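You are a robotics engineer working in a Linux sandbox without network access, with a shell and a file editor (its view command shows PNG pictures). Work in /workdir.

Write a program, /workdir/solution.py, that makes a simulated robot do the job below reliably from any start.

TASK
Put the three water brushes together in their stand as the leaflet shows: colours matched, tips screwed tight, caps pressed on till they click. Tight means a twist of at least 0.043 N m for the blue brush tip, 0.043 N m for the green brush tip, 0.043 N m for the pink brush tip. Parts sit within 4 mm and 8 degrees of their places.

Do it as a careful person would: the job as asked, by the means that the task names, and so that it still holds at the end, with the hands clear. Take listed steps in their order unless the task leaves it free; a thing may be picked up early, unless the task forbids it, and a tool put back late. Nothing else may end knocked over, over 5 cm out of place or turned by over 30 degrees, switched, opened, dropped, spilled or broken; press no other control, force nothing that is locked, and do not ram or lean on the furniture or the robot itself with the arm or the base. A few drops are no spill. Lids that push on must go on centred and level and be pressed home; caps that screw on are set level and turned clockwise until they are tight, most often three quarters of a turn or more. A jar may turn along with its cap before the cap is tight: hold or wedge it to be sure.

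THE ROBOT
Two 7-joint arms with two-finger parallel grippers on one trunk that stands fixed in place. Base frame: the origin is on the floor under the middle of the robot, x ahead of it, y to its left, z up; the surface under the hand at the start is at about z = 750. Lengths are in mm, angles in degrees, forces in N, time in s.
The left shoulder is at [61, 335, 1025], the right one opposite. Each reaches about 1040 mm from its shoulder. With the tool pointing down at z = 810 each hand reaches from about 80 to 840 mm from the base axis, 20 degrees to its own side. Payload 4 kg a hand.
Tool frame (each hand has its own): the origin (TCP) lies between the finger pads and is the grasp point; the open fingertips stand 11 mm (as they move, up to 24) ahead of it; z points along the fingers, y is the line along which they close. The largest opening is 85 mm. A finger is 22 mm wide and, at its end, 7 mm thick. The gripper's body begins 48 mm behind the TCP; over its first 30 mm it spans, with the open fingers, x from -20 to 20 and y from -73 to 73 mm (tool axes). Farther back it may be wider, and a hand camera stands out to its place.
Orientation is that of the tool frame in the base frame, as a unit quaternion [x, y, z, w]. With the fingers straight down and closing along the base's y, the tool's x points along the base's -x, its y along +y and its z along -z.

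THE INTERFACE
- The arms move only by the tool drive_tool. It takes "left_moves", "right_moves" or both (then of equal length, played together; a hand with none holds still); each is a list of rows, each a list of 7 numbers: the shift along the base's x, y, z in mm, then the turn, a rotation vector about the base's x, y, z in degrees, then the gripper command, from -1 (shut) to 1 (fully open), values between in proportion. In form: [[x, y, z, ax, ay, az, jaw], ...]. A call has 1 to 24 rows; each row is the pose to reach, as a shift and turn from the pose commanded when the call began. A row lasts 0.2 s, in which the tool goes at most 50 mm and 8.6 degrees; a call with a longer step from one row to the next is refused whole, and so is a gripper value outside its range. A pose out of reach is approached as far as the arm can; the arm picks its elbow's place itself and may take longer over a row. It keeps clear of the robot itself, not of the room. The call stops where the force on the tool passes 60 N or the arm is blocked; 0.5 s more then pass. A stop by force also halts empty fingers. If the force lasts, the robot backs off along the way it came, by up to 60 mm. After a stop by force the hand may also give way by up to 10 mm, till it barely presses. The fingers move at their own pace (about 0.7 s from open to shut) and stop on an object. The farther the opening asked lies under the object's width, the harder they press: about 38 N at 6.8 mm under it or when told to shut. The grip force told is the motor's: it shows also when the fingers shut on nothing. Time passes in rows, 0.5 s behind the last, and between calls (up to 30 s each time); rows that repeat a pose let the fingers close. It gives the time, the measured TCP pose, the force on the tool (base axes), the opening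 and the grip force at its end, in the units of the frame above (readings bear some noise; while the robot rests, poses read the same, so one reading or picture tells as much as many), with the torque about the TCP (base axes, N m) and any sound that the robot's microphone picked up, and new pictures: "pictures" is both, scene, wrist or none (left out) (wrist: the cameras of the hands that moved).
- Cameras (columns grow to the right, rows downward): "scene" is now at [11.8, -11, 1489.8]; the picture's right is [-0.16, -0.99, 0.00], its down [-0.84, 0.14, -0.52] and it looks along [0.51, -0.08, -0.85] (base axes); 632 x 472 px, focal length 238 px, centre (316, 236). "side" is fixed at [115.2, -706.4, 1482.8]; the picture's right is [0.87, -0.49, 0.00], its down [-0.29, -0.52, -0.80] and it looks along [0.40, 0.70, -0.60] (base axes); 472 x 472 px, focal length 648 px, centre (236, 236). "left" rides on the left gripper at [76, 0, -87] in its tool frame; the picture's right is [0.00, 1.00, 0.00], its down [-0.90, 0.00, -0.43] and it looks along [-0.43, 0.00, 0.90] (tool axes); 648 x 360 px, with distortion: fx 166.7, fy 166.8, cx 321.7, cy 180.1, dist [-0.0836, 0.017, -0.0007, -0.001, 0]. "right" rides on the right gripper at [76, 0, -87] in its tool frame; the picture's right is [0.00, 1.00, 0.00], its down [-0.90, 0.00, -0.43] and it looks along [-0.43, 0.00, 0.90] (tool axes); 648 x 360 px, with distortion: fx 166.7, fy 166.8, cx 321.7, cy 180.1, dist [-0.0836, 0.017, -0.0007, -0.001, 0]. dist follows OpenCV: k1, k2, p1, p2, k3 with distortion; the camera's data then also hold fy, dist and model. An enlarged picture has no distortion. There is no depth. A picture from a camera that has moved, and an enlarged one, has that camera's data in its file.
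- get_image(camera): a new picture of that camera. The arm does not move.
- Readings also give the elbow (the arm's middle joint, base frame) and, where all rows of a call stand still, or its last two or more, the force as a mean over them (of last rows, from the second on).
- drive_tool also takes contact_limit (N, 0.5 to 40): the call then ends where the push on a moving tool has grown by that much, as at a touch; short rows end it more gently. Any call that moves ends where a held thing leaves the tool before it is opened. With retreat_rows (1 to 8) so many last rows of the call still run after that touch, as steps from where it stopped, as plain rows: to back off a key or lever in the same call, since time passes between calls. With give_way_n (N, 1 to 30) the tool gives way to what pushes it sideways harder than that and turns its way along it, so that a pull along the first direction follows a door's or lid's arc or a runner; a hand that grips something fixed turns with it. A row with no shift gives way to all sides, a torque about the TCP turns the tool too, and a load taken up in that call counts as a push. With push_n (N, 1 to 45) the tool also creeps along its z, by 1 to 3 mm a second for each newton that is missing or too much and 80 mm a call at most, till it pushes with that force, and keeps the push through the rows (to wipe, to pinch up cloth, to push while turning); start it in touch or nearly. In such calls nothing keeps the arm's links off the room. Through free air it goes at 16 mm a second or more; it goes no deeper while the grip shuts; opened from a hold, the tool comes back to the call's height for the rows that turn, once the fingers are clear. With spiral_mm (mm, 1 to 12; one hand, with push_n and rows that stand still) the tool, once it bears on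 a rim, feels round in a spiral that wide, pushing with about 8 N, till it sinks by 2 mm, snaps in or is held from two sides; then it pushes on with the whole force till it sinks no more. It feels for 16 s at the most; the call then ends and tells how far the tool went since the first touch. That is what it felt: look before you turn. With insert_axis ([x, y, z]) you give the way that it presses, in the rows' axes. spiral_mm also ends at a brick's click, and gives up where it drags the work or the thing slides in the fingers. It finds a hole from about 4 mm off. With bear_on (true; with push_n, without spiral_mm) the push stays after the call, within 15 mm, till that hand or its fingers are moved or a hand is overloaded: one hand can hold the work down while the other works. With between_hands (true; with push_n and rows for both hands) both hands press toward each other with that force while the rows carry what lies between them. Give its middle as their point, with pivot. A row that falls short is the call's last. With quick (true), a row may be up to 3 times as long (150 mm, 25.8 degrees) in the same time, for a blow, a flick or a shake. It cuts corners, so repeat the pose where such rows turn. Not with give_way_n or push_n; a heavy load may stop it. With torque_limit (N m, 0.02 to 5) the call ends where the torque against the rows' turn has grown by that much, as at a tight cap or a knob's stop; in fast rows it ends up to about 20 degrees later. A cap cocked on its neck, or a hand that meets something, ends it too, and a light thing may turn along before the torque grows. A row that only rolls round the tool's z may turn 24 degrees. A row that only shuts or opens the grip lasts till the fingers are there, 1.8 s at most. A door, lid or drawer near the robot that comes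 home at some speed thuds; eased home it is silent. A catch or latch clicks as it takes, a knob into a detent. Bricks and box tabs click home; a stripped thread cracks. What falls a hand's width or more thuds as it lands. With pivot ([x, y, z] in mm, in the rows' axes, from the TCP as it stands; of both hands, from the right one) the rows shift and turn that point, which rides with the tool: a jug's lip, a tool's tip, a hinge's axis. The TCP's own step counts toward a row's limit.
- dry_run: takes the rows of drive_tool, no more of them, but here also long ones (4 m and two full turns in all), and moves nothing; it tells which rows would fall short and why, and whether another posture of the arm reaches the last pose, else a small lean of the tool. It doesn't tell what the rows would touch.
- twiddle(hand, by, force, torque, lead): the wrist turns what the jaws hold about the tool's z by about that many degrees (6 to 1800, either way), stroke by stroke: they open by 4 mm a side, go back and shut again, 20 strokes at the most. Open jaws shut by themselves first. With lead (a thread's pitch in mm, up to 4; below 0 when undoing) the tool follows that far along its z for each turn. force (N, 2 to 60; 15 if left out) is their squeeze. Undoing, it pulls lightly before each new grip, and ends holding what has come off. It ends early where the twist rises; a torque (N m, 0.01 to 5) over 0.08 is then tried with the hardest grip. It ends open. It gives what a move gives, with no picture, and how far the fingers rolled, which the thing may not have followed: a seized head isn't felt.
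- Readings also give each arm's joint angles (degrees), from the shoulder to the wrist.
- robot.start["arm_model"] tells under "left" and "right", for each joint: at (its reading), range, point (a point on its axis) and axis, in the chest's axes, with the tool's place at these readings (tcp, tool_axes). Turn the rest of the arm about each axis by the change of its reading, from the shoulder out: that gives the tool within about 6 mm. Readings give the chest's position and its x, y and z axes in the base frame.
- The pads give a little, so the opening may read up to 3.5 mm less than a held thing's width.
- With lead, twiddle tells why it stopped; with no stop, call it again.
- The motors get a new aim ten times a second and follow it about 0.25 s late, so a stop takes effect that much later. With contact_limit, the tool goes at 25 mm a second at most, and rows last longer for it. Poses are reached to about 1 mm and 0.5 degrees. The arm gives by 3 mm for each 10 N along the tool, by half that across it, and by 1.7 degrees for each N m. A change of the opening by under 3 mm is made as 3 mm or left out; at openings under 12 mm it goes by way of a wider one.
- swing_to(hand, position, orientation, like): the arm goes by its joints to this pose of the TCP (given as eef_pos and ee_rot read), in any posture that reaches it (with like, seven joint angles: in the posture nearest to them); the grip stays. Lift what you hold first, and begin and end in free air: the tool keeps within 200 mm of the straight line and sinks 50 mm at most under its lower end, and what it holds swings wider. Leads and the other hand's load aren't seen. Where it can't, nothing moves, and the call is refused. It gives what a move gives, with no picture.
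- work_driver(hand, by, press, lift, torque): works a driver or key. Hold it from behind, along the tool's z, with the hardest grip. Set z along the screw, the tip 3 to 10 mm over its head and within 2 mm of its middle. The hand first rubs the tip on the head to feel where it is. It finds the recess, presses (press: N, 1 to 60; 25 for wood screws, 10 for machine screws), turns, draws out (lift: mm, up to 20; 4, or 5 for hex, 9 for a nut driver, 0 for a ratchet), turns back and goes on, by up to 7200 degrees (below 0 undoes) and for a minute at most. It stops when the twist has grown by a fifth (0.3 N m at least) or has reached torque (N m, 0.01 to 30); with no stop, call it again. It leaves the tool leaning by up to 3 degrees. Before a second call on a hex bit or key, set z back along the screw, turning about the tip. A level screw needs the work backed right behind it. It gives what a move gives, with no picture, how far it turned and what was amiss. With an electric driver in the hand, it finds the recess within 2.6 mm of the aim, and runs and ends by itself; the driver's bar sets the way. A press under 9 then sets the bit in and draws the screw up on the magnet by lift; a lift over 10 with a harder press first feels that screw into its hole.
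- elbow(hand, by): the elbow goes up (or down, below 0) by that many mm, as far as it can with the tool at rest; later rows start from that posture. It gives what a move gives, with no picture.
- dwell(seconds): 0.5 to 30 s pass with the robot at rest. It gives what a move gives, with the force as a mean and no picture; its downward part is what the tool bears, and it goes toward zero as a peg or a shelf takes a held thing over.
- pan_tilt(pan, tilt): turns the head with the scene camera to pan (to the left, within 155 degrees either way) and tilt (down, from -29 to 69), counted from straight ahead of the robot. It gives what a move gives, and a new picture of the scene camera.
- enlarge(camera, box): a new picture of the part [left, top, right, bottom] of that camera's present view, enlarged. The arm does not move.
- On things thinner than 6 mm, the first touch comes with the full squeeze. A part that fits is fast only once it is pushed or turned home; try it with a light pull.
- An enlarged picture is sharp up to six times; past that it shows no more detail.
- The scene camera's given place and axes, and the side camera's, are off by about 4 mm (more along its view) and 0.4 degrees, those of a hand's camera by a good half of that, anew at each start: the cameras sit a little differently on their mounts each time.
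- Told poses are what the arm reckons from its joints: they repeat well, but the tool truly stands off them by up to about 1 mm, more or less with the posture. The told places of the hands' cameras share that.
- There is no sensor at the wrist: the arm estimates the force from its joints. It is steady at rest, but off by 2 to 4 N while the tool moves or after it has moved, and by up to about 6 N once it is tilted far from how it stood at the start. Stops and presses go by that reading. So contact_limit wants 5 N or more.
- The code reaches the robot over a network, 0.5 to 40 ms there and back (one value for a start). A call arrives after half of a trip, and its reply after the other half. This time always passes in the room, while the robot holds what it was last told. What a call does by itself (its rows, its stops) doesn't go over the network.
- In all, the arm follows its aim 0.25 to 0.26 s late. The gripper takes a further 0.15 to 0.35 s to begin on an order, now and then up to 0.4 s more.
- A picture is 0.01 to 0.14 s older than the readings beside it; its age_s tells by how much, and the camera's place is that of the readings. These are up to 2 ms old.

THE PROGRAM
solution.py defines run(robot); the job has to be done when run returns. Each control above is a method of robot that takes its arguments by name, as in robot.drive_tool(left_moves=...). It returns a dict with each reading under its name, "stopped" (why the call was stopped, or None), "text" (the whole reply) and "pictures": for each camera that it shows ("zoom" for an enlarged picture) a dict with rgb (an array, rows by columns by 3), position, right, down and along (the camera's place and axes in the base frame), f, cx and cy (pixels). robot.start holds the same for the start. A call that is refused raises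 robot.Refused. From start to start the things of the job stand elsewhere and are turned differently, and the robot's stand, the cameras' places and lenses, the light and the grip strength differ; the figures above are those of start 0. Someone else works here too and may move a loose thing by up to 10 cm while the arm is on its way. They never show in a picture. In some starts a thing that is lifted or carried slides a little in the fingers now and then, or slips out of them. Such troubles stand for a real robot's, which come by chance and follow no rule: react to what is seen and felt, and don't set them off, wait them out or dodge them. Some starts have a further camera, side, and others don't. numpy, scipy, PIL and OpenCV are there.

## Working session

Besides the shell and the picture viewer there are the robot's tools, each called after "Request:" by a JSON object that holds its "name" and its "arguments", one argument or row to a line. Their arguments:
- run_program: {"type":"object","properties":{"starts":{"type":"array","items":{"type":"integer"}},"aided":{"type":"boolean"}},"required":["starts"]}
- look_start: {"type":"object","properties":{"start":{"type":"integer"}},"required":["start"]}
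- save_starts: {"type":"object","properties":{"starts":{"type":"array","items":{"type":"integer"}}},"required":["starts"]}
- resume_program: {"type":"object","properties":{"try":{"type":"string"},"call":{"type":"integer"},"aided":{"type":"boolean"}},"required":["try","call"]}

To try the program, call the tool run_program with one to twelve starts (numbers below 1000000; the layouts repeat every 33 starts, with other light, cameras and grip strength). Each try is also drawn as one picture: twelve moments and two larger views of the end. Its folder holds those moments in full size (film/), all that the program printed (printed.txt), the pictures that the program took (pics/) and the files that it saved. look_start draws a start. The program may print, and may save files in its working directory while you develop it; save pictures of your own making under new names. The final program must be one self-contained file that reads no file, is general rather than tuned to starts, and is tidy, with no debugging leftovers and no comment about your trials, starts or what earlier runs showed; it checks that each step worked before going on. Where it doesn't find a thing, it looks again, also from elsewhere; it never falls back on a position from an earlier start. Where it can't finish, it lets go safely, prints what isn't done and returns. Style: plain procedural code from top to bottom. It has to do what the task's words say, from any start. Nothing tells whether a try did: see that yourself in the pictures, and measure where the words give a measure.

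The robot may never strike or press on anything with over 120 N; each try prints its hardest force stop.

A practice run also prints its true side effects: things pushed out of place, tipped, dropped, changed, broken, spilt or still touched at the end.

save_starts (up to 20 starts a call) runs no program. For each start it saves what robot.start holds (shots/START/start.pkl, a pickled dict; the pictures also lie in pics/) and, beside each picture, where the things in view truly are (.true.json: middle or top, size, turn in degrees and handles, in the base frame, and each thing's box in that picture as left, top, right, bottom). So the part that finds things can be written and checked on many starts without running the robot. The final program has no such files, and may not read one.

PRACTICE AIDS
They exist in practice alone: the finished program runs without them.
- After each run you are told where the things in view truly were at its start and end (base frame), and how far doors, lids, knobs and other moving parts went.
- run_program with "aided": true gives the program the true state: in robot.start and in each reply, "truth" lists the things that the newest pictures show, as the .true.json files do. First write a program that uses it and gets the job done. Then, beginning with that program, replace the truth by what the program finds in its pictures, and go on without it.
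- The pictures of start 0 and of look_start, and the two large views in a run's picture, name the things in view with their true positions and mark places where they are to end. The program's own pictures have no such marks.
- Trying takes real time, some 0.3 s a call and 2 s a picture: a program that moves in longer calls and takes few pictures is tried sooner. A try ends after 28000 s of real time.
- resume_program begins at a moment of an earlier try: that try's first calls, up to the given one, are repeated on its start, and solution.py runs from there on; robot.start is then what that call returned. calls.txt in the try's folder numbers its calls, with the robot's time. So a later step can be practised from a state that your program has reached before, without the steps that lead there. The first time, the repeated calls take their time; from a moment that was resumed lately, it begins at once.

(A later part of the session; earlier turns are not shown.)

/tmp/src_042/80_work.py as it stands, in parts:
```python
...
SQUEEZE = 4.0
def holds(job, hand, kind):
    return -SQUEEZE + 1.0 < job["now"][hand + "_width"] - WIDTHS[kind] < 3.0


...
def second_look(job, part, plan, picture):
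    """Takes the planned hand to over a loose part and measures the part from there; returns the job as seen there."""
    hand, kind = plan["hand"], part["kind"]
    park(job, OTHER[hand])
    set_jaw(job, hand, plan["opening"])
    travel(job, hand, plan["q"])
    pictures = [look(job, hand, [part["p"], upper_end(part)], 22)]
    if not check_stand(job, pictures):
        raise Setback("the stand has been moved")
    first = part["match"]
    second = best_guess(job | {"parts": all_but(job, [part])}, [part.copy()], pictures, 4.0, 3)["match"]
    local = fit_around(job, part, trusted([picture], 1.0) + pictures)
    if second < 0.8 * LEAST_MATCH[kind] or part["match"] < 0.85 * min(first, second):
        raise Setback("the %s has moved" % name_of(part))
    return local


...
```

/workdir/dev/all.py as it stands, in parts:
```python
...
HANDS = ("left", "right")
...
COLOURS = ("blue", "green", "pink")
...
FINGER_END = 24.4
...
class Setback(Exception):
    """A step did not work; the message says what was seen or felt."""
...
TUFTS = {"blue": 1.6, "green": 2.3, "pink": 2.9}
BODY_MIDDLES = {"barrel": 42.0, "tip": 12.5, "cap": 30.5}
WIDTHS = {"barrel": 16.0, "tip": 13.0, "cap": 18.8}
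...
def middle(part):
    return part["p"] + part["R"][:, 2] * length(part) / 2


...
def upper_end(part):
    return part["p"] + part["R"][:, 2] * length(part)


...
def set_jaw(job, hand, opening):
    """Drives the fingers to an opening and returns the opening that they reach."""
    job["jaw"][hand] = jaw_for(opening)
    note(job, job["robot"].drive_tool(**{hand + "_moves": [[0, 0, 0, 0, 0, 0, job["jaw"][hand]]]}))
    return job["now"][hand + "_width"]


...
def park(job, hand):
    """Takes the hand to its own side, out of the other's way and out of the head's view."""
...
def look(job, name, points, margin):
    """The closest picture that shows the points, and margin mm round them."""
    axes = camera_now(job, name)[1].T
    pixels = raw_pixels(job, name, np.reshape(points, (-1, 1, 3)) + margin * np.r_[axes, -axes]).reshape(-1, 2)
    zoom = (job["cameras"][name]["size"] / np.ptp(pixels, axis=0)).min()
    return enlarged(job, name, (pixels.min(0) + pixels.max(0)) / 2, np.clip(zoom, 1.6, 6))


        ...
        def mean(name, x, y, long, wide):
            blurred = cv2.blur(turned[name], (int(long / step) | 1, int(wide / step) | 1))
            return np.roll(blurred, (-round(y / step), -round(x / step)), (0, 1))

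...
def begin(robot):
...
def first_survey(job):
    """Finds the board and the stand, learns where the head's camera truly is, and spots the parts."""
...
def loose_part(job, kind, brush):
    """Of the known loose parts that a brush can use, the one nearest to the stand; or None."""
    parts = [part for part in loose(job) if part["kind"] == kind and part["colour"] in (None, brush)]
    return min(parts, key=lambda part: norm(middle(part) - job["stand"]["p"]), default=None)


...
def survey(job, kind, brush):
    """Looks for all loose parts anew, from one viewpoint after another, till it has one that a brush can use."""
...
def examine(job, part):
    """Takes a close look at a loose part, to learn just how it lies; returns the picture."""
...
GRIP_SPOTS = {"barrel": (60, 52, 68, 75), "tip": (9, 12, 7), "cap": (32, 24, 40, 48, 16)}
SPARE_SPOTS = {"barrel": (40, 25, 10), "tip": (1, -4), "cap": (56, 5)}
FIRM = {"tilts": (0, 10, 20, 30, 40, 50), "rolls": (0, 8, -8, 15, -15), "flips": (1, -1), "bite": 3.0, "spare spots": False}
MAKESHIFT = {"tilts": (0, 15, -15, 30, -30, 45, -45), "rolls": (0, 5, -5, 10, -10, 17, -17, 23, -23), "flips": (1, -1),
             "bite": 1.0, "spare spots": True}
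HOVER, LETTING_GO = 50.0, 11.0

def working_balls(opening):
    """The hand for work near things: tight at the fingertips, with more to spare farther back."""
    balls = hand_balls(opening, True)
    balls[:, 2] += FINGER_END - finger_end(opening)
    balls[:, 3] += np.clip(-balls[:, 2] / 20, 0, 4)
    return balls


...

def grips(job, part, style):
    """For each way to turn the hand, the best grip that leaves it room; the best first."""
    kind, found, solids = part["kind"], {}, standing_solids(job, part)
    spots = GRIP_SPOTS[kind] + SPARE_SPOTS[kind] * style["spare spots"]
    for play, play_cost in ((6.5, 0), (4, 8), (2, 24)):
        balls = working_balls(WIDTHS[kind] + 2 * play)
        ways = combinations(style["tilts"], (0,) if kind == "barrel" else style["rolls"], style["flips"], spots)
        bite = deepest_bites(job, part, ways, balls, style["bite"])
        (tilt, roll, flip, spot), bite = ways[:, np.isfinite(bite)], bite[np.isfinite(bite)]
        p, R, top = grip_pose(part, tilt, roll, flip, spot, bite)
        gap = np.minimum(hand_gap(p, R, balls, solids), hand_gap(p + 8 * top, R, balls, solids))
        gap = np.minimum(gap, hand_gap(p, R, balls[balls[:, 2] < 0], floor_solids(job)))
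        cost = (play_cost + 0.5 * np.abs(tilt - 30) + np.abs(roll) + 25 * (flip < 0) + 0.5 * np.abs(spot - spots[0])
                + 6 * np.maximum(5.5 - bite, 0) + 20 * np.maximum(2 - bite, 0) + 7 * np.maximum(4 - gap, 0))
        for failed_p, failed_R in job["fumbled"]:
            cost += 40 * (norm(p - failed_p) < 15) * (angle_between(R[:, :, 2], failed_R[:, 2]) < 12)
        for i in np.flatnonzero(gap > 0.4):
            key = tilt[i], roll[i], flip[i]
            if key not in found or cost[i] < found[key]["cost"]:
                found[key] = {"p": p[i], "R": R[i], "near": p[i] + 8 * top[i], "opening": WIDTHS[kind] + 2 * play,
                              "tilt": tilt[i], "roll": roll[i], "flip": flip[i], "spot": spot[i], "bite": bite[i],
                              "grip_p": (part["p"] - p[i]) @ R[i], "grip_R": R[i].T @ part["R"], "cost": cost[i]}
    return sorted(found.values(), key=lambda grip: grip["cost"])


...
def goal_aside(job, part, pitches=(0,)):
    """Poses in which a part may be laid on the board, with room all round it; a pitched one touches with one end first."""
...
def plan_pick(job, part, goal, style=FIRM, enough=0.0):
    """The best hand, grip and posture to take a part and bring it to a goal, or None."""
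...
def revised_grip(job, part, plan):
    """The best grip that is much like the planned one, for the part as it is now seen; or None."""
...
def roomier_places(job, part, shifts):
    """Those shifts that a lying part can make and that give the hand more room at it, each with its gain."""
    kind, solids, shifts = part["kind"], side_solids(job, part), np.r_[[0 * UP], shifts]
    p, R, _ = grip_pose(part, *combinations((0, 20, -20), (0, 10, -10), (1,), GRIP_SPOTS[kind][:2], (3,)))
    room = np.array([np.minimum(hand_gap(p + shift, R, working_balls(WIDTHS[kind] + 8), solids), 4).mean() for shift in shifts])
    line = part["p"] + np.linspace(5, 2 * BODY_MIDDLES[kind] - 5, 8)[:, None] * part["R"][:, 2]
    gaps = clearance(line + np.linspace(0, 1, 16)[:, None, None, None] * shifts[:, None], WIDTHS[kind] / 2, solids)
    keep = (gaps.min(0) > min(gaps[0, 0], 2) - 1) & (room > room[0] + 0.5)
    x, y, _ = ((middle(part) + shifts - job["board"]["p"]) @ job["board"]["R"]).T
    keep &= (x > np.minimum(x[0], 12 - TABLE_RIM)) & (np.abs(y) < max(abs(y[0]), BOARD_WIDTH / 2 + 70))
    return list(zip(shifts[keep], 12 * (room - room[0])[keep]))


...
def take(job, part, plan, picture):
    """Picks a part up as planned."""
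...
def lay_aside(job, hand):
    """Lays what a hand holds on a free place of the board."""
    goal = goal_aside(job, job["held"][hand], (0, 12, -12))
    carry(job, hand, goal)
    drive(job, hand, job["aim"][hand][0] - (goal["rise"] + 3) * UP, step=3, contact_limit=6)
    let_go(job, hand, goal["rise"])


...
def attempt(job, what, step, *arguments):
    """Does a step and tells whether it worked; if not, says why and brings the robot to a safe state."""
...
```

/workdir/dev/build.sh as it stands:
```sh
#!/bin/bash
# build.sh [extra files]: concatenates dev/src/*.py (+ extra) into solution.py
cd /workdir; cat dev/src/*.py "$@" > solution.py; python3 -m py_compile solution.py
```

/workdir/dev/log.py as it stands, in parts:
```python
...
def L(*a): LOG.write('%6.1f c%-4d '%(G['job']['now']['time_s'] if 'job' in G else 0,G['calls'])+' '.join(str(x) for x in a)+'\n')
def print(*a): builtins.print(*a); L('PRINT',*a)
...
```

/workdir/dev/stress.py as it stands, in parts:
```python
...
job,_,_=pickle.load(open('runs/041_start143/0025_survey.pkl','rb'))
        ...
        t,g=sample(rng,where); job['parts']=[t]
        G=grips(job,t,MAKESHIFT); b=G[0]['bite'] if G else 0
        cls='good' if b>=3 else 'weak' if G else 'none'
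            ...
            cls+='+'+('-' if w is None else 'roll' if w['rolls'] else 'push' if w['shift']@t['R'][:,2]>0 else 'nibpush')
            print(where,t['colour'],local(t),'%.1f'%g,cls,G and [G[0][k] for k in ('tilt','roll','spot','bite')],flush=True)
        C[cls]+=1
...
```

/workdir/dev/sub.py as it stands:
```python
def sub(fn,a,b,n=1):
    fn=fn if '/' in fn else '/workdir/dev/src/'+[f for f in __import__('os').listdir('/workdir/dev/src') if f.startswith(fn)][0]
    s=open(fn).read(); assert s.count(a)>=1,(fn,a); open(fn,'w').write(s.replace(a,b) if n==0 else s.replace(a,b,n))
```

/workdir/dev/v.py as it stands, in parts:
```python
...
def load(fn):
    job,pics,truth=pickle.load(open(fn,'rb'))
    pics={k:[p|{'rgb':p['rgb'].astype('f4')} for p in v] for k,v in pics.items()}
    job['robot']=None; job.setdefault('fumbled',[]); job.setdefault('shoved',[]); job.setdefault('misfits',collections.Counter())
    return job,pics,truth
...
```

```bash
cd /workdir; grep -n "holds(\|WIDTHS\[" dev/src/80_work.py dev/src/90_main.py dev/src/30_move.py | cut -c1-170; grep -h "taken .* tip" runs/041*/log.txt | awk '{print $7,$9}' | sort | uniq -c | sort -rn | head -8; grep -h -A3 "revised.* b[12]\." runs/03[4-9]*/log.txt runs/04*/log.txt | grep -E "revised|taken|SETBACK" | cut -c1-110 | head -60
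```

```text
dev/src/80_work.py:8:def holds(job, hand, kind):
dev/src/80_work.py:9:    return -SQUEEZE + 1.0 < job["now"][hand + "_width"] - WIDTHS[kind] < 3.0
dev/src/80_work.py:49:    set_jaw(job, hand, WIDTHS[kind] - SQUEEZE)
dev/src/80_work.py:50:    if not holds(job, hand, kind):
dev/src/80_work.py:71:    if not holds(job, hand, part["kind"]):
dev/src/80_work.py:78:    set_jaw(job, hand, WIDTHS[part["kind"]] + LETTING_GO)
dev/src/80_work.py:350:        job["aim"][hand], job["jaw"][hand] = tool_pose(job, hand), jaw_for(WIDTHS["tip"] + LETTING_GO)
dev/src/80_work.py:381:        set_jaw(job, hand, WIDTHS["tip"] - SQUEEZE)
dev/src/80_work.py:382:        if not holds(job, hand, "tip"):
dev/src/80_work.py:385:        set_jaw(job, hand, WIDTHS["tip"] + LETTING_GO)
dev/src/80_work.py:396:    hand = come_from_above(job, brush, SEATS["tip"] + 1.6, WIDTHS["tip"] + LETTING_GO)
dev/src/90_main.py:11:    if part is not None and not holds(job, hand, part["kind"]):
      2 13.0 19.4
      2 12.8 16.4
      2 12.7 21.9
      1 13.3 14.3
      1 13.0 20.3
      1 12.9 21.6
      1 12.9 20.2
      1 12.9 19.8
 566.0 c255   revised t-15 r17 f1 s-4 b2.5 o13
 574.8 c261  taken pink tip w 12.9 f 20.2 [-1.7 -0.  23.7] [9.7 0.  2.6]
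 595.0 c275   revised t-15 r-17 f1 s-4 b2.5 o13
 601.4 c279  take SETBACK the fingers missed the pink tip
 613.4 c289   revised t30 r-23 f1 s-4 b2.5 o8
 620.2 c293  take SETBACK the fingers missed the pink tip
 862.2 c403   revised t0 r-17 f1 s32 b1.0 o13
 871.3 c409  taken cap w 17.6 f 17.9 [-31.6  -0.   24. ] [10. -0. -0.]
 658.5 c347   revised t30 r23 f1 s-4 b2.5 o13
 664.5 c351  take SETBACK the fingers missed the green tip
 580.8 c259   revised t-15 r-5 f1 s9 b2.5 o8
 590.4 c266  taken green tip w 12.9 f 19.5 [-14.8   0.   20.2] [ 9.6 -0.   2.6]
 531.4 c280   revised t-15 r17 f1 s-4 b2.5 o13
 539.8 c286  taken pink tip w 12.4 f 16.1 [-1.6  0.  23.3] [ 9.7 -0.   2.6]
 525.1 c241   revised t-15 r-23 f1 s-4 b2.5 o8
 533.2 c247  taken pink tip w 12.5 f 17.6 [-1.7 -0.  23.8] [9.7 0.  2.6]
 795.3 c357   revised t0 r-17 f1 s48 b1.0 o13
 804.3 c363  taken cap w 18.1 f 19.2 [-48.1  -0.   22.9] [10.  0. -0.]
 708.6 c359   revised t30 r23 f1 s-4 b2.5 o13
 714.6 c363  take SETBACK the fingers missed the green tip
 599.0 c275   revised t-15 r-23 f-1 s-4 b2.5 o8
 609.5 c282  taken pink tip w 12.4 f 18.0 [ 2.5 -0.  23.6] [-9.7 -0.   2.6]
 377.4 c238   revised t15 r10 f1 s12 b2.5 o8
 387.2 c245  taken blue tip w 12.8 f 16.3 [-5.6  0.  25.3] [ 9.7  0.  -2.6]
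 573.3 c256   revised t15 r0 f1 s-4 b2.5 o4
 582.4 c262  taken pink tip w 12.3 f 8.2 [10.3  0.  20.8] [ 9.7  0.  -2.6]
 653.9 c349   revised t30 r23 f1 s-4 b2.5 o4
 661.1 c354  take SETBACK the fingers missed the green tip
 448.1 c238   revised t-30 r0 f1 s12 b2.5 o4
 458.3 c245  taken pink tip w 12.8 f 21.5 [-18.7  -0.   16. ] [8.7 0.  5. ]
```

```bash
cd /workdir && python3 - <<'E'
exec(open('/workdir/dev/sub.py').read())
sub('70','''SPARE_SPOTS = {"barrel": (40, 25, 10), "tip": (1, -4), "cap": (56, 5)}
FIRM = {"tilts": (0, 10, 20, 30, 40, 50), "rolls": (0, 8, -8, 15, -15), "flips": (1, -1), "bite": 3.0, "spare spots": False}
MAKESHIFT = {"tilts": (0, 15, -15, 30, -30, 45, -45), "rolls": (0, 5, -5, 10, -10, 17, -17, 23, -23), "flips": (1, -1),
             "bite": 1.0, "spare spots": True}
''','''SPARE_SPOTS = {"barrel": (40, 25, 10), "tip": (1, -4, 19, 23, 26, 29, 33), "cap": (56, 5)}
FIRM = {"tilts": (0, 10, 20, 30, 40, 50), "rolls": (0, 8, -8, 15, -15), "flips": (1, -1), "plays": (6.5, 4, 2),
        "bite": 3.0, "spare spots": False}
MAKESHIFT = {"tilts": (0, 15, -15, 30, -30, 45, -45), "rolls": (0, 5, -5, 10, -10, 17, -17, 23, -23), "flips": (1, -1),
             "plays": (6.5, 4, 2, 0.3), "bite": 1.0, "spare spots": True}
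''')
sub('70','''def grips(job, part, style):''','''def pinched(part, p, R):
    """For arrays of tool poses: a part's width where the pads meet it first, and how far they pass its axis there."""
    along = np.arange(1, 2 * BODY_MIDDLES[part["kind"]])
    narrowest = TUFTS[part["colour"]] + 0.7 if part["kind"] == "tip" else WIDTHS[part["kind"]] / 2
    radius = np.interp(along, (16, 28), (WIDTHS[part["kind"]] / 2, narrowest))
    x, _, z = np.moveaxis((part["p"] + along[:, None] * part["R"][:, 2] - p[:, None]) @ R, -1, 0)
    depth = np.where(np.abs(x) <= 11, FINGER_END - z, -99)
    first = (radius ** 2 - np.minimum(depth, 0) ** 2 + 0.01 * depth).argmax(1)
    return 2 * radius[first], depth[np.arange(len(p)), first]


def grips(job, part, style):''')
sub('70','''    for play, play_cost in ((6.5, 0), (4, 8), (2, 24)):
        balls = working_balls(WIDTHS[kind] + 2 * play)
''','''    for opening in WIDTHS[kind] + 2 * np.array(style["plays"]):
        balls = working_balls(opening)
''')
sub('70','''        cost = (play_cost + 0.5 * np.abs(tilt - 30) + np.abs(roll) + 25 * (flip < 0) + 0.5 * np.abs(spot - spots[0])
                + 6 * np.maximum(5.5 - bite, 0) + 20 * np.maximum(2 - bite, 0) + 7 * np.maximum(4 - gap, 0))
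''','''        width, depth = pinched(part, p, R)
        cost = (np.interp((opening - width) / 2, (2, 4, 6.5), (24, 8, 0)) + 0.5 * np.abs(tilt - 30) + np.abs(roll)
                + 25 * (flip < 0) + 0.5 * np.abs(spot - spots[0]) + 6 * np.maximum(5.5 - bite, 0)
                + 20 * np.maximum(2 - depth, 0) + 7 * np.maximum(4 - gap, 0))
''')
sub('70','''        for i in np.flatnonzero(gap > 0.4):
            key = tilt[i], roll[i], flip[i]
            if key not in found or cost[i] < found[key]["cost"]:
                found[key] = {"p": p[i], "R": R[i], "near": p[i] + 8 * top[i], "opening": WIDTHS[kind] + 2 * play,
''','''        for i in np.flatnonzero((gap > 0.4) & (depth > -0.3) & (opening > width + 3.9)):
            key = tilt[i], roll[i], flip[i]
            if key not in found or cost[i] < found[key]["cost"]:
                found[key] = {"p": p[i], "R": R[i], "near": p[i] + 8 * top[i], "opening": opening, "width": width[i],
''')
sub('70','''    x, y, _ = ((middle(part) + shifts - job["board"]["p"]) @ job["board"]["R"]).T
''','''    x, y, _ = ((line.mean(0) + shifts - job["board"]["p"]) @ job["board"]["R"]).T
''')
sub('80','''def holds(job, hand, kind):
    return -SQUEEZE + 1.0 < job["now"][hand + "_width"] - WIDTHS[kind] < 3.0
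''','''def holds(job, hand, width):
    return -SQUEEZE + 1.0 < job["now"][hand + "_width"] - width < 4.0
''')
sub('80','''    hand, kind = plan["hand"], part["kind"]
    grip = revised_grip(''','''    hand = plan["hand"]
    grip = revised_grip(''')
sub('80','''    set_jaw(job, hand, WIDTHS[kind] - SQUEEZE)
    if not holds(job, hand, kind):
''','''    part["width"] = grip["width"]
    set_jaw(job, hand, part["width"] - SQUEEZE)
    if not holds(job, hand, part["width"]):
''')
sub('80','''    if not holds(job, hand, part["kind"]):''','''    if not holds(job, hand, part["width"]):''')
sub('80','''holds(job, hand, "tip")''','''holds(job, hand, WIDTHS["tip"])''')
sub('90','''holds(job, hand, part["kind"])''','''holds(job, hand, part["width"])''')
E
sed -i 's/< 4.0$/< 3.0/' dev/src/80_work.py; git diff --stat 2>/dev/null; diff /tmp/src_042/80_work.py dev/src/80_work.py
sed -i "s/b=G\[0\]\['bite'\] if G else 0/b=pinched(t,G[0]['p'][None],G[0]['R'][None])[1][0] if G else 0/; s/b>=3/b>=1.9/; s/\[G\[0\]\[k\] for k in ('tilt','roll','spot','bite')\]/np.array([G[0][k] for k in ('tilt','roll','spot','bite','width','opening')]+[b]).round(1).tolist()/" dev/stress.py
time python3 dev/stress.py 40 corner rim 2>&1 | sed 's/np.float64//g; s/array//g' | cut -c1-150
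```

```text
8,9c8,9
< def holds(job, hand, kind):
<     return -SQUEEZE + 1.0 < job["now"][hand + "_width"] - WIDTHS[kind] < 3.0
---
> def holds(job, hand, width):
>     return -SQUEEZE + 1.0 < job["now"][hand + "_width"] - width < 3.0
36c36
<     hand, kind = plan["hand"], part["kind"]
---
>     hand = plan["hand"]
49,50c49,51
<     set_jaw(job, hand, WIDTHS[kind] - SQUEEZE)
<     if not holds(job, hand, kind):
---
>     part["width"] = grip["width"]
>     set_jaw(job, hand, part["width"] - SQUEEZE)
>     if not holds(job, hand, part["width"]):
71c72
<     if not holds(job, hand, part["kind"]):
---
>     if not holds(job, hand, part["width"]):
382c383
<         if not holds(job, hand, "tip"):
---
>         if not holds(job, hand, WIDTHS["tip"]):
corner green (([ 24.84, 236.17]), (165.94272366706022)) 0.1 weak+roll [-15.0, 23.0, -4.0, 2.5, 13.0, 26.0, 0.0]
corner pink (([ -7.8 , 200.59]), (106.09049755830948)) 1.7 weak+push [-15.0, -23.0, -4.0, 2.5, 13.0, 26.0, 0.0]
corner {'good': 38, 'weak+roll': 1, 'weak+push': 1}
rim green (([ -6.25, -82.16]), (113.67643595974182)) 0.5 weak+roll [-15.0, -23.0, -4.0, 2.5, 13.0, 26.0, 0.0]
rim green (([ -12.4, -133.1]), (76.7582267130252)) 2.5 weak+roll [-15.0, -17.0, -4.0, 2.5, 13.0, 26.0, 0.0]
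rim green (([ -11.95, -132.72]), (-74.21863052645365)) 0.2 weak+roll [-15.0, 23.0, -4.0, 3.0, 13.0, 21.0, 0.3]
rim blue (([-8.48, 72.35]), (89.8280659526797)) 1.9 none+push []
rim blue (([ -10.21, -133.75]), (83.57687484827852)) 2.0 none+roll []
rim green (([-10.41, -27.19]), (85.7975587666685)) 2.8 weak+roll [-15.0, -23.0, -4.0, 2.5, 13.0, 26.0, 0.0]
rim green (([-11.26, 127.25]), (-82.68730741964438)) 2.9 weak+roll [-15.0, 23.0, -4.0, 3.0, 13.0, 21.0, 0.3]
rim pink (([  -8.54, -102.81]), (91.91217411266194)) 2.2 weak+roll [-15.0, -23.0, -4.0, 2.5, 13.0, 26.0, 0.0]
rim blue (([  -9.05, -143.8 ]), (-88.32712511143993)) 2.1 none+push []
rim blue (([ -9.64, 106.59]), (-81.10386436212869)) 0.8 none+roll []
rim green (([ -13.32, -143.31]), (75.19841829023909)) 2.3 weak+roll [-15.0, -23.0, 1.0, 2.5, 13.0, 21.0, 1.3]
rim green (([-11.7 ,  80.48]), (79.70549943598533)) 2.5 weak+push [-15.0, -23.0, -4.0, 3.0, 13.0, 21.0, 0.3]
rim pink (([ -9.04, 189.08]), (-93.64503335120392)) 2.8 weak+roll [-15.0, 23.0, -4.0, 2.5, 13.0, 26.0, 0.0]
rim blue (([ -12.39, -139.22]), (-76.19501570610063)) 2.1 none+push []
rim pink (([  -8.33, -199.88]), (108.64926310875167)) 2.4 weak+roll [-15.0, -23.0, -4.0, 2.5, 13.0, 26.0, 0.0]
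rim {'good': 25, 'weak+roll': 9, 'none+push': 3, 'none+roll': 2, 'weak+push': 1}
real	1m39.514s
user	1m28.546s
sys	0m11.051s
```

```bash
cd /workdir && cat > dev/exp13.py <<'E'


def _cone(job, colour, spots, plays):
    if loose_part(job, 'tip', colour) is None: survey(job, 'tip', colour)
    part = loose_part(job, 'tip', colour)
    picture = examine(job, part)
    GRIP_SPOTS['tip'], SPARE_SPOTS['tip'] = spots, ()
    _p = globals()['pinched']
    def pin(part, p, R):
        w, d = _p(part, p, R)
        return w, np.where(w < 12.2, d, -9)
    globals()['pinched'] = pin
    try:
        grip = plan_pick(job, part, goal_aside(job, part), MAKESHIFT | {'plays': plays})
        if grip is None: raise Setback('no cone grip')
        L('cone width', grip['width'])
        hand = take(job, part, grip, picture)
        L('asked width', part['width'], 'now', job['now'][hand + '_width'])
        look(job, hand, [part['p'], upper_end(part)], 25)
        lay_aside(job, hand)
        builtins.print('ok', colour, spots, '%.1f' % part['width'])
    finally:
        globals()['pinched'] = _p


def _run(robot):
    job = begin(robot)
    first_survey(job)
    for spots, plays in (((19,), (4, 2)), ((26,), (4, 2)), ((23, 29), (2,)), ((26, 29, 33), (0.3,))):
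        for colour in COLOURS:
            attempt(job, 'cone %s %s' % (colour, spots), _cone, colour, spots, plays)
            job['fumbled'].clear()
    for hand in HANDS: park(job, hand)
E
dev/build.sh dev/log.py dev/exp13.py
```

```text
(no output)
```

Request:
{"name": "run_program", "arguments": {
  "starts": [86,96],
  "aided": true
}}

```text
start 86: the program ran to its end; ended at 393 s after 225 calls; force stops 0; side effects: none; picture: runs/043_start86/film.png
truly, at the start (base frame, mm): water brush stand middle [470.0, 150.0, 780.0], turned -90.0 degrees; blue brush barrel middle [345.0, 145.0, 770.0], turned 89.0 degrees; green brush barrel middle [395.0, 145.0, 770.0], turned 89.0 degrees; pink brush barrel middle [295.0, 145.0, 770.0], turned 89.0 degrees; blue brush tip middle [525.0, 362.0, 769.0], turned -60.0 degrees; water brush cap middle [321.0, -13.0, 771.0], turned -54.0 degrees; green brush tip middle [278.0, 227.0, 767.0], turned -73.0 degrees; water brush cap middle [450.0, -73.0, 771.0], turned -167.0 degrees; pink brush tip middle [329.0, 231.0, 767.0], turned -133.0 degrees; water brush cap middle [282.0, 52.0, 771.0], turned -158.0 degrees; leaflet middle [672.0, 150.0, 895.0], turned -90.0 degrees; water brush drawing board middle [515.0, 150.0, 762.0], turned -90.0 degrees
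truly, at the end (base frame, mm): water brush stand middle [470.0, 150.0, 780.0], turned -90.0 degrees; blue brush barrel middle [345.0, 146.0, 770.0], turned 89.0 degrees; green brush barrel middle [395.0, 146.0, 770.0], turned 89.0 degrees; pink brush barrel middle [295.0, 146.0, 770.0], turned 89.0 degrees; blue brush tip middle [375.0, 289.0, 769.0], turned 30.0 degrees; water brush cap middle [321.0, -13.0, 771.0], turned -54.0 degrees; green brush tip middle [294.0, 231.0, 769.0], turned -83.0 degrees; water brush cap middle [450.0, -73.0, 771.0], turned -167.0 degrees; pink brush tip middle [294.0, 291.0, 767.0], turned -52.0 degrees; water brush cap middle [282.0, 52.0, 771.0], turned -158.0 degrees
cone blue (19,): no cone grip.
cone green (19,): no cone grip.
cone pink (19,): no cone grip.
ok blue (26,) 11.6
cone green (26,): no cone grip.
ok pink (26,) 10.6
ok blue (23, 29) 7.4
ok green (23, 29) 10.1
ok pink (23, 29) 9.6
ok blue (26, 29, 33) 7.4
ok green (26, 29, 33) 8.9
ok pink (26, 29, 33) 9.1
robot time 393, cpu 31, calls 225

start 96: the program ran to its end; ended at 293 s after 206 calls; force stops 0; side effects: none; picture: runs/043_start96/film.png
truly, at the start (base frame, mm): water brush stand middle [570.0, 100.0, 780.0], turned -90.0 degrees; blue brush barrel middle [445.0, 96.0, 770.0], turned 89.0 degrees; green brush barrel middle [495.0, 96.0, 770.0], turned 89.0 degrees; pink brush barrel middle [395.0, 96.0, 770.0], turned 89.0 degrees; blue brush tip middle [583.0, 258.0, 769.0], turned 8.0 degrees; water brush cap middle [573.0, -34.0, 771.0], turned -40.0 degrees; green brush tip middle [357.0, 23.0, 767.0], turned 147.0 degrees; water brush cap middle [610.0, -110.0, 771.0], turned 13.0 degrees; pink brush tip middle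 [513.0, 229.0, 767.0], turned -68.0 degrees; water brush cap middle [468.0, -137.0, 769.0], turned 155.0 degrees; water brush drawing board middle [615.0, 100.0, 762.0], turned -90.0 degrees; leaflet middle [772.0, 100.0, 895.0], turned -90.0 degrees
truly, at the end (base frame, mm): water brush stand middle [570.0, 100.0, 780.0], turned -90.0 degrees; blue brush barrel middle [445.0, 96.0, 770.0], turned 89.0 degrees; green brush barrel middle [495.0, 96.0, 770.0], turned 89.0 degrees; pink brush barrel middle [395.0, 96.0, 770.0], turned 89.0 degrees; blue brush tip middle [415.0, 222.0, 769.0], turned -33.0 degrees; water brush cap middle [573.0, -34.0, 771.0], turned -40.0 degrees; green brush tip middle [396.0, -37.0, 769.0], turned 118.0 degrees; water brush cap middle [610.0, -110.0, 771.0], turned 13.0 degrees; pink brush tip middle [477.0, -18.0, 767.0], turned -114.0 degrees; water brush cap middle [468.0, -137.0, 769.0], turned 155.0 degrees
cone blue (19,): no cone grip.
cone green (19,): no cone grip.
cone pink (19,): no cone grip.
ok blue (26,) 10.9
ok green (26,) 10.1
ok pink (26,) 11.6
ok blue (23, 29) 8.8
ok green (23, 29) 8.3
ok pink (23, 29) 9.1
ok blue (26, 29, 33) 8.8
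ok green (26, 29, 33) 8.9
ok pink (26, 29, 33) 9.1
robot time 293, cpu 38, calls 206
```

```bash
cd /workdir; grep -hE "revised|taken|asked|laid|SETBACK|examine" runs/043_start86/log.txt runs/043_start96/log.txt | grep -v "no cone" | cut -c1-120 | head -100
```

```text
  29.9 c24   examine blue tip 0.83 err[-0.3  1.5 -1.6] tilt 90/91
  38.9 c31   examine green tip 0.80 err[-0.8  0.2 -1.6] tilt 107/102
  44.4 c36   examine pink tip 0.75 err[-1.4  1.1 -0.7] tilt 101/101
  52.2 c41   examine blue tip 0.82 err[-0.3  1.7 -1.6] tilt 89/91
  57.5 c45    revised t-15 r0 f1 s26 b4.5 o8
  65.9 c51   taken blue tip w 11.2 f 17.8 [-27.5   0.   15.6] [ 9.7 -0.   2.6]
  65.9 c51   asked width 11.6 now 11.2
  77.6 c56   laid aside
  79.2 c59   examine green tip 0.80 err[-0.7  0.4 -1.7] tilt 108/102
  85.8 c64   examine pink tip 0.80 err[-1.5  0.9 -0.8] tilt 102/101
 107.1 c71    revised t-15 r0 f1 s26 b3.0 o8
 115.7 c77   taken pink tip w 11.2 f 17.5 [-30.3  -0.   16. ] [ 9.7 -0.   2.6]
 115.7 c77   asked width 10.583333333333332 now 11.2
 125.0 c82   laid aside
 142.8 c89   examine blue tip 0.81 err[-0.2  1.3 -0.8] tilt 88/91
 148.4 c95    revised t-30 r0 f1 s29 b4.5 o4
 156.8 c101  taken blue tip w 6.9 f 27.6 [-31.4   0.    7.9] [ 8.7 -0.   5. ]
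 156.8 c101  asked width 7.3999999999999995 now 6.9
 164.8 c106  laid aside
 167.0 c109  examine green tip 0.79 err[-1.  -0.4 -0.4] tilt 104/102
 186.2 c116   revised t-15 r0 f1 s29 b4.5 o4
 195.0 c122  taken green tip w 10.6 f 17.4 [-30.5   0.   15. ] [ 9.6 -0.   2.6]
 195.0 c122  asked width 10.083333333333332 now 10.6
 203.6 c127  laid aside
 219.8 c134  examine pink tip 0.78 err[-1.   1.   0.6] tilt 99/101
 239.3 c142   revised t-15 r0 f1 s29 b3.5 o4
 247.7 c148  taken pink tip w 9.9 f 21.1 [-32.7  -0.   14.6] [ 9.7 -0.   2.6]
 247.7 c148  asked width 9.616666666666667 now 9.9
 256.5 c153  laid aside
 272.9 c160  examine blue tip 0.80 err[-0.8  0.9 -0.5] tilt 88/91
 276.5 c164   revised t-15 r0 f1 s33 b5.0 o0
 285.0 c170  taken blue tip w 7.3 f 25.2 [-33.1  -0.   13.4] [ 9.7 -0.   2.6]
 285.0 c170  asked width 7.3999999999999995 now 7.3
 292.8 c175  laid aside
 294.6 c178  examine green tip 0.85 err[-1.   0.3 -0.5] tilt 89/91
 312.7 c185   revised t0 r0 f1 s33 b5.0 o0
 321.5 c191  taken green tip w 9.2 f 20.9 [-32.6  -0.   19.4] [10.  0. -0.]
 321.5 c191  asked width 8.916666666666666 now 9.2
 330.3 c197  laid aside
 344.9 c203  examine pink tip 0.77 err[-0.8  0.5 -0.1] tilt 97/101
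 362.7 c211   revised t-15 r-5 f1 s29 b3.0 o0
 371.4 c217  taken pink tip w 9.6 f 20.5 [-33.5   0.   15.5] [ 9.7 -0.   2.6]
 371.4 c217  asked width 9.133333333333333 now 9.6
 380.1 c222  laid aside
  34.4 c24   examine blue tip 0.84 err[-0.5  0.7 -0.5] tilt 90/91
  40.9 c29   examine green tip 0.82 err[-0.3  0.4 -0.7] tilt 106/105
  48.6 c34   examine pink tip 0.81 err[ 0.3  0.9 -0.3] tilt 98/101
  54.1 c39   examine blue tip 0.86 err[-0.6  1.3 -1.4] tilt 91/91
  59.4 c43    revised t-15 r0 f1 s26 b4.0 o8
  68.0 c49   taken blue tip w 12.2 f 21.4 [-28.8  -0.   15.9] [ 9.7 -0.   2.6]
  68.0 c49   asked width 10.9 now 12.2
  77.6 c54   laid aside
  79.9 c57   examine green tip 0.82 err[ 0.   0.8 -0.2] tilt 105/105
  84.7 c61    revised t-15 r0 f1 s26 b3.0 o8
  93.3 c67   taken green tip w 10.9 f 24.3 [-30.4   0.   16.2] [9.7 0.  2.6]
  93.3 c67   asked width 10.083333333333332 now 10.9
 102.5 c72   laid aside
 106.7 c77   examine pink tip 0.80 err[ 0.4  1.  -0.4] tilt 98/101
 116.1 c81    revised t-15 r0 f1 s26 b4.0 o8
 124.4 c87   taken pink tip w 11.6 f 21.3 [-28.9  -0.   16.3] [ 9.7 -0.   2.6]
 124.4 c87   asked width 11.55 now 11.6
 136.4 c94   laid aside
 139.1 c97   examine blue tip 0.84 err[-1.   1.6 -1.4] tilt 88/91
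 145.3 c101   revised t-15 r0 f1 s29 b4.0 o4
 153.7 c107  taken blue tip w 9.9 f 28.0 [-30.6  -0.   15.1] [9.7 0.  2.6]
 153.7 c107  asked width 8.8 now 9.9
 161.6 c112  laid aside
 164.5 c115  examine green tip 0.83 err[-0.   0.9 -0.5] tilt 89/91
 169.2 c119   revised t-15 r0 f1 s29 b3.0 o4
 177.5 c125  taken green tip w 9.5 f 29.3 [-33.1  -0.   15.3] [ 9.7 -0.   2.6]
 177.5 c125  asked width 8.333333333333332 now 9.5
 185.6 c130  laid aside
 188.8 c133  examine pink tip 0.80 err[0.3 1.9 0.7] tilt 95/101
 193.3 c137   revised t-15 r0 f1 s29 b3.0 o4
 201.7 c143  taken pink tip w 10.5 f 21.6 [-32.6   0.   15.5] [ 9.7 -0.   2.6]
 201.7 c143  asked width 9.133333333333333 now 10.5
 210.0 c148  laid aside
 212.5 c151  examine blue tip 0.85 err[-1.5  1.8 -1.4] tilt 88/91
 219.1 c155   revised t-15 r0 f1 s29 b4.0 o0
 227.3 c161  taken blue tip w 9.9 f 28.0 [-31.    0.   14.5] [ 9.6 -0.   2.6]
 227.3 c161  asked width 8.8 now 9.9
 235.4 c166  laid aside
 240.0 c171  examine green tip 0.83 err[-0.5  0.5 -0.6] tilt 87/91
 244.3 c175   revised t0 r0 f1 s33 b3.5 o0
 252.7 c181  taken green tip w 9.5 f 28.4 [-33.   -0.   20.8] [10.  0. -0.]
 252.7 c181  asked width 8.916666666666666 now 9.5
 261.0 c186  laid aside
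 263.3 c189  examine pink tip 0.79 err[-0.1  1.1  0.2] tilt 99/101
 267.9 c193   revised t-15 r0 f1 s29 b3.0 o0
 276.4 c199  taken pink tip w 10.9 f 21.6 [-32.4  -0.   15.3] [ 9.7 -0.   2.6]
 276.4 c199  asked width 9.133333333333333 now 10.9
 285.1 c204  laid aside
```

Request:
{"name": "save_starts", "arguments": {
  "starts": [200,201,202,203,204,205,206,207,208,209,210,211,212,213,214,215,216,217,218,219]
}}

```text
shots/200: start.pkl, pics/000_scene.true.json, pics/000_right.true.json, pics/000_left.true.json, pics/000_side.true.json
shots/201: start.pkl, pics/000_scene.true.json, pics/000_right.true.json, pics/000_left.true.json, pics/000_side.true.json
shots/202: start.pkl, pics/000_scene.true.json, pics/000_right.true.json, pics/000_left.true.json, pics/000_side.true.json
shots/203: start.pkl, pics/000_scene.true.json, pics/000_right.true.json, pics/000_left.true.json, pics/000_side.true.json
shots/204: start.pkl, pics/000_scene.true.json, pics/000_right.true.json, pics/000_left.true.json, pics/000_side.true.json
shots/205: start.pkl, pics/000_scene.true.json, pics/000_right.true.json, pics/000_left.true.json, pics/000_side.true.json
shots/206: start.pkl, pics/000_scene.true.json, pics/000_right.true.json, pics/000_left.true.json, pics/000_side.true.json
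shots/207: start.pkl, pics/000_scene.true.json, pics/000_right.true.json, pics/000_left.true.json, pics/000_side.true.json
shots/208: start.pkl, pics/000_scene.true.json, pics/000_right.true.json, pics/000_left.true.json, pics/000_side.true.json
shots/209: start.pkl, pics/000_scene.true.json, pics/000_right.true.json, pics/000_left.true.json, pics/000_side.true.json
shots/210: start.pkl, pics/000_scene.true.json, pics/000_right.true.json, pics/000_left.true.json, pics/000_side.true.json
shots/211: start.pkl, pics/000_scene.true.json, pics/000_right.true.json, pics/000_left.true.json, pics/000_side.true.json
shots/212: start.pkl, pics/000_scene.true.json, pics/000_right.true.json, pics/000_left.true.json, pics/000_side.true.json
shots/213: start.pkl, pics/000_scene.true.json, pics/000_right.true.json, pics/000_left.true.json, pics/000_side.true.json
shots/214: start.pkl, pics/000_scene.true.json, pics/000_right.true.json, pics/000_left.true.json, pics/000_side.true.json
shots/215: start.pkl, pics/000_scene.true.json, pics/000_right.true.json, pics/000_left.true.json, pics/000_side.true.json
shots/216: start.pkl, pics/000_scene.true.json, pics/000_right.true.json, pics/000_left.true.json, pics/000_side.true.json
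shots/217: start.pkl, pics/000_scene.true.json, pics/000_right.true.json, pics/000_left.true.json, pics/000_side.true.json
shots/218: start.pkl, pics/000_scene.true.json, pics/000_right.true.json, pics/000_left.true.json, pics/000_side.true.json
shots/219: start.pkl, pics/000_scene.true.json, pics/000_right.true.json, pics/000_left.true.json, pics/000_side.true.json
```

Request:
{"name": "save_starts", "arguments": {
  "starts": [220,221,222,223,224,225,226,227,228,229,230,231,232,233,234,235,236,237,238,239]
}}

```text
shots/220: start.pkl, pics/000_scene.true.json, pics/000_right.true.json, pics/000_left.true.json, pics/000_side.true.json
shots/221: start.pkl, pics/000_scene.true.json, pics/000_right.true.json, pics/000_left.true.json, pics/000_side.true.json
shots/222: start.pkl, pics/000_scene.true.json, pics/000_right.true.json, pics/000_left.true.json, pics/000_side.true.json
shots/223: start.pkl, pics/000_scene.true.json, pics/000_right.true.json, pics/000_left.true.json, pics/000_side.true.json
shots/224: start.pkl, pics/000_scene.true.json, pics/000_right.true.json, pics/000_left.true.json, pics/000_side.true.json
shots/225: start.pkl, pics/000_scene.true.json, pics/000_right.true.json, pics/000_left.true.json, pics/000_side.true.json
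shots/226: start.pkl, pics/000_scene.true.json, pics/000_right.true.json, pics/000_left.true.json, pics/000_side.true.json
shots/227: start.pkl, pics/000_scene.true.json, pics/000_right.true.json, pics/000_left.true.json, pics/000_side.true.json
shots/228: start.pkl, pics/000_scene.true.json, pics/000_right.true.json, pics/000_left.true.json, pics/000_side.true.json
shots/229: start.pkl, pics/000_scene.true.json, pics/000_right.true.json, pics/000_left.true.json, pics/000_side.true.json
shots/230: start.pkl, pics/000_scene.true.json, pics/000_right.true.json, pics/000_left.true.json, pics/000_side.true.json
shots/231: start.pkl, pics/000_scene.true.json, pics/000_right.true.json, pics/000_left.true.json, pics/000_side.true.json
shots/232: start.pkl, pics/000_scene.true.json, pics/000_right.true.json, pics/000_left.true.json, pics/000_side.true.json
shots/233: start.pkl, pics/000_scene.true.json, pics/000_right.true.json, pics/000_left.true.json, pics/000_side.true.json
shots/234: start.pkl, pics/000_scene.true.json, pics/000_right.true.json, pics/000_left.true.json, pics/000_side.true.json
shots/235: start.pkl, pics/000_scene.true.json, pics/000_right.true.json, pics/000_left.true.json, pics/000_side.true.json
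shots/236: start.pkl, pics/000_scene.true.json, pics/000_right.true.json, pics/000_left.true.json, pics/000_side.true.json
shots/237: start.pkl, pics/000_scene.true.json, pics/000_right.true.json, pics/000_left.true.json, pics/000_side.true.json
shots/238: start.pkl, pics/000_scene.true.json, pics/000_right.true.json, pics/000_left.true.json, pics/000_side.true.json
shots/239: start.pkl, pics/000_scene.true.json, pics/000_right.true.json, pics/000_left.true.json, pics/000_side.true.json
```

```bash
cd /workdir; head -c 700 shots/200/pics/000_scene.true.json; echo; python3 - <<'E'
import json,glob,numpy as np
for s in range(200,240):
    T={}
    for f in glob.glob(f'shots/{s}/pics/*.true.json'):
        d=json.load(open(f)); d=d if isinstance(d,list) else d.get('things',d)
        for t in d:
            c=t.get('centre') or t.get('middle') or t.get('top')
            T[t['name']+str(np.round(np.array(c)/10))]=(t,np.array(c))
    B=[v for k,v in T.items() if 'board' in k]
    if not B: print(s,'no board'); continue
    b,c=B[0]; a=np.radians(b.get('turn',b.get('turned',b.get('yaw',0)))+90); R=np.array([[np.cos(a),-np.sin(a)],[np.sin(a),np.cos(a)]])
    out=[]
    for k,(t,p) in T.items():
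        if ('tip' in k or 'cap' in k or 'barrel' in k) and (p[2]<765 or p[2]>774):
            x,y=(p-c)[:2]@R+[260,0]; out.append('%s(%.0f,%.0f,z%.0f)'%(t['name'].replace('brush ',''),x,y,p[2]))
    print(s,s%33,sum('tip' in k or 'cap' in k for k in T),' '.join(out))
E
```

```text
{"time_s": 0.0, "things": [{"name": "water brush stand", "centre": [439.0, 3.0, 780.0], "size": [210.0, 72.0, 36.0], "yaw": 84.0, "tilt": 0, "foot_top_z": [762.0, 798.0], "box": [263, 193, 335, 220]}, {"name": "blue brush barrel", "centre": [295.0, 46.0, 770.0], "size": [16.0, 16.0, 99.0], "yaw": 90.0, "tilt": 90, "foot_top_z": [762.0, 778.0], "box": [271, 249, 306, 258]}, {"name": "green brush barrel", "centre": [345.0, 46.0, 770.0], "size": [16.0, 16.0, 99.0], "yaw": 90.0, "tilt": 90, "foot_top_z": [762.0, 778.0], "box": [270, 233, 305, 242]}, {"name": "pink brush barrel", "centre": [245.0, 46.0, 770.0], "size": [16.0, 16.0, 99.0], "yaw": 90.0, "tilt": 90, "foot_top_z": [762.0, 778.0], "bo
200 2 6 water cap(157,-262,z759)
201 3 6 water cap(342,-274,z759)
202 4 6 green tip(-20,156,z756)
203 5 6 
204 6 6 
205 7 6 
206 8 6 pink tip(217,243,z755)
207 9 6 
208 10 6 water cap(208,-289,z759)
209 no board
210 12 6 pink tip(282,242,z755)
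211 13 6 blue tip(286,243,z756)
212 14 6 
213 15 6 water cap(21,-264,z759) green tip(217,259,z756) water cap(313,-244,z759)
214 16 6 
215 17 6 water cap(266,-256,z759)
216 18 6 blue tip(126,242,z761)
217 19 6 blue tip(179,276,z756) water cap(85,-269,z759) water cap(284,-259,z759)
218 20 6 
219 21 6 
220 22 6 water cap(126,-270,z759)
221 23 6 green tip(251,279,z755) pink tip(65,313,z755)
222 24 6 blue tip(229,255,z756)
223 25 6 blue tip(200,244,z760)
224 26 6 pink tip(-13,216,z755)
225 27 6 green tip(-12,75,z755)
226 28 6 
227 29 6 
228 30 6 
229 31 6 
230 32 6 pink tip(136,273,z755)
231 0 6 
232 1 6 
233 2 6 water cap(157,-262,z759)
234 3 6 water cap(342,-274,z759)
235 4 6 green tip(-20,155,z756)
236 5 6 
237 6 6 
238 7 6 
239 8 6 pink tip(217,243,z755)
```

```bash
cd /workdir && for r in runs/034_start77 runs/040_start110 runs/041_start143; do echo $r; grep -E "green tip" $r/log.txt | grep -vE "watch" | cut -c1-140 | head -14; done; dev/build.sh dev/log.py
```

```text
runs/034_start77
 647.5 c341  examine green tip 0.86 err[-1.1 -0.3 -0.8] tilt 105/102
 647.5 c341  plan green tip NONE
 647.5 c341  plan green tip left t30 r23 f1 s-4 b2.5 o13 134
 658.5 c347   second look green tip 0.87 err[-2.6  0.4  0.5] tilt 102/102 [-2.   0.6 -0. ]
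 664.5 c351  take SETBACK the fingers missed the green tip
 664.5 c351  PRINT The tip of the green brush: the fingers missed the green tip.
 672.7 c357  examine green tip 0.84 err[-2.3  0.   0.9] tilt 92/91
 672.7 c357  plan green tip NONE
 672.7 c357  plan green tip NONE
 672.7 c357  plan shove green tip [371.7  36.  756.9] ('left', 'push', array([-40.7,  37. ,  -0. ]), array([  0.,   0., -10.]), array([ 0., 
 685.4 c361   second look green tip 0.89 err[-1.7 -0.2  1.6] tilt 90/91 [ 0.5 -0.2  1.1]
 700.2 c373  examine green tip 0.85 err[-1.4 -0.2  0.2] tilt 90/91
 700.2 c373  plan green tip left t40 r0 f1 s9 b4.5 o13 104
 707.5 c377   second look green tip 0.87 err[-1.7  0.9  0.4] tilt 91/91 [-0.6  1.  -0.1]
runs/040_start110
 697.5 c353  examine green tip 0.83 err[-0.8 -0.4 -1.2] tilt 105/102
 697.5 c353  plan green tip NONE
 697.5 c353  plan green tip left t30 r23 f1 s-4 b2.5 o13 134
 708.6 c359   second look green tip 0.85 err[-0.5  0.1 -0.1] tilt 102/102 [0.1 0.5 0. ]
 714.6 c363  take SETBACK the fingers missed the green tip
 714.6 c363  PRINT The tip of the green brush: the fingers missed the green tip.
 722.8 c369  examine green tip 0.83 err[-0.   0.4  0.8] tilt 92/91
 722.8 c369  plan green tip NONE
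 722.8 c369  plan green tip NONE
 722.8 c369  plan shove green tip [373.   35.4 756.8] ('left', 'push', array([-32.5,  44.4,  -0. ]), array([  0.,   0., -10.]), array([ 0., 
 737.6 c374   second look green tip 0.85 err[-0.1 -0.   1.2] tilt 91/91 [-0.2 -0.4 -0. ]
 755.0 c386  examine green tip 0.81 err[-0.2  0.   0.2] tilt 88/91
 755.0 c386  plan green tip left t50 r0 f1 s9 b4.5 o13 101
 762.1 c390   second look green tip 0.84 err[-0.2  1.  -0.5] tilt 91/91 [ 0.   1.1 -0.2]
runs/041_start143
 644.5 c344  examine green tip 0.83 err[-0.3 -0.4 -1.6] tilt 106/102
 644.5 c344  plan green tip NONE
 644.5 c344  plan green tip right t30 r17 f1 s-4 b2.5 o8 134
 653.9 c349   second look green tip 0.87 err[ 0.1 -0.4 -0.5] tilt 102/102 [ 0.4 -0.5  0.1]
 661.1 c354  take SETBACK the fingers missed the green tip
 661.1 c354  PRINT The tip of the green brush: the fingers missed the green tip.
 671.8 c362  examine green tip 0.82 err[-0.5  0.3  0.3] tilt 103/91
 671.8 c362  plan green tip NONE
 671.8 c362  plan green tip right t30 r10 f1 s-4 b2.5 o13 106
 682.4 c368   second look green tip 0.87 err[ 0.7  0.  -0.4] tilt 91/91 [ 1.1 -0.5 -0.1]
 682.4 c368  take SETBACK the fingers have no room at the green tip
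 682.4 c368  PRINT The tip of the green brush: the fingers have no room at the green tip.
 689.7 c373  examine green tip 0.87 err[0.4 0.3 0.3] tilt 90/91
 689.7 c373  plan green tip NONE
```

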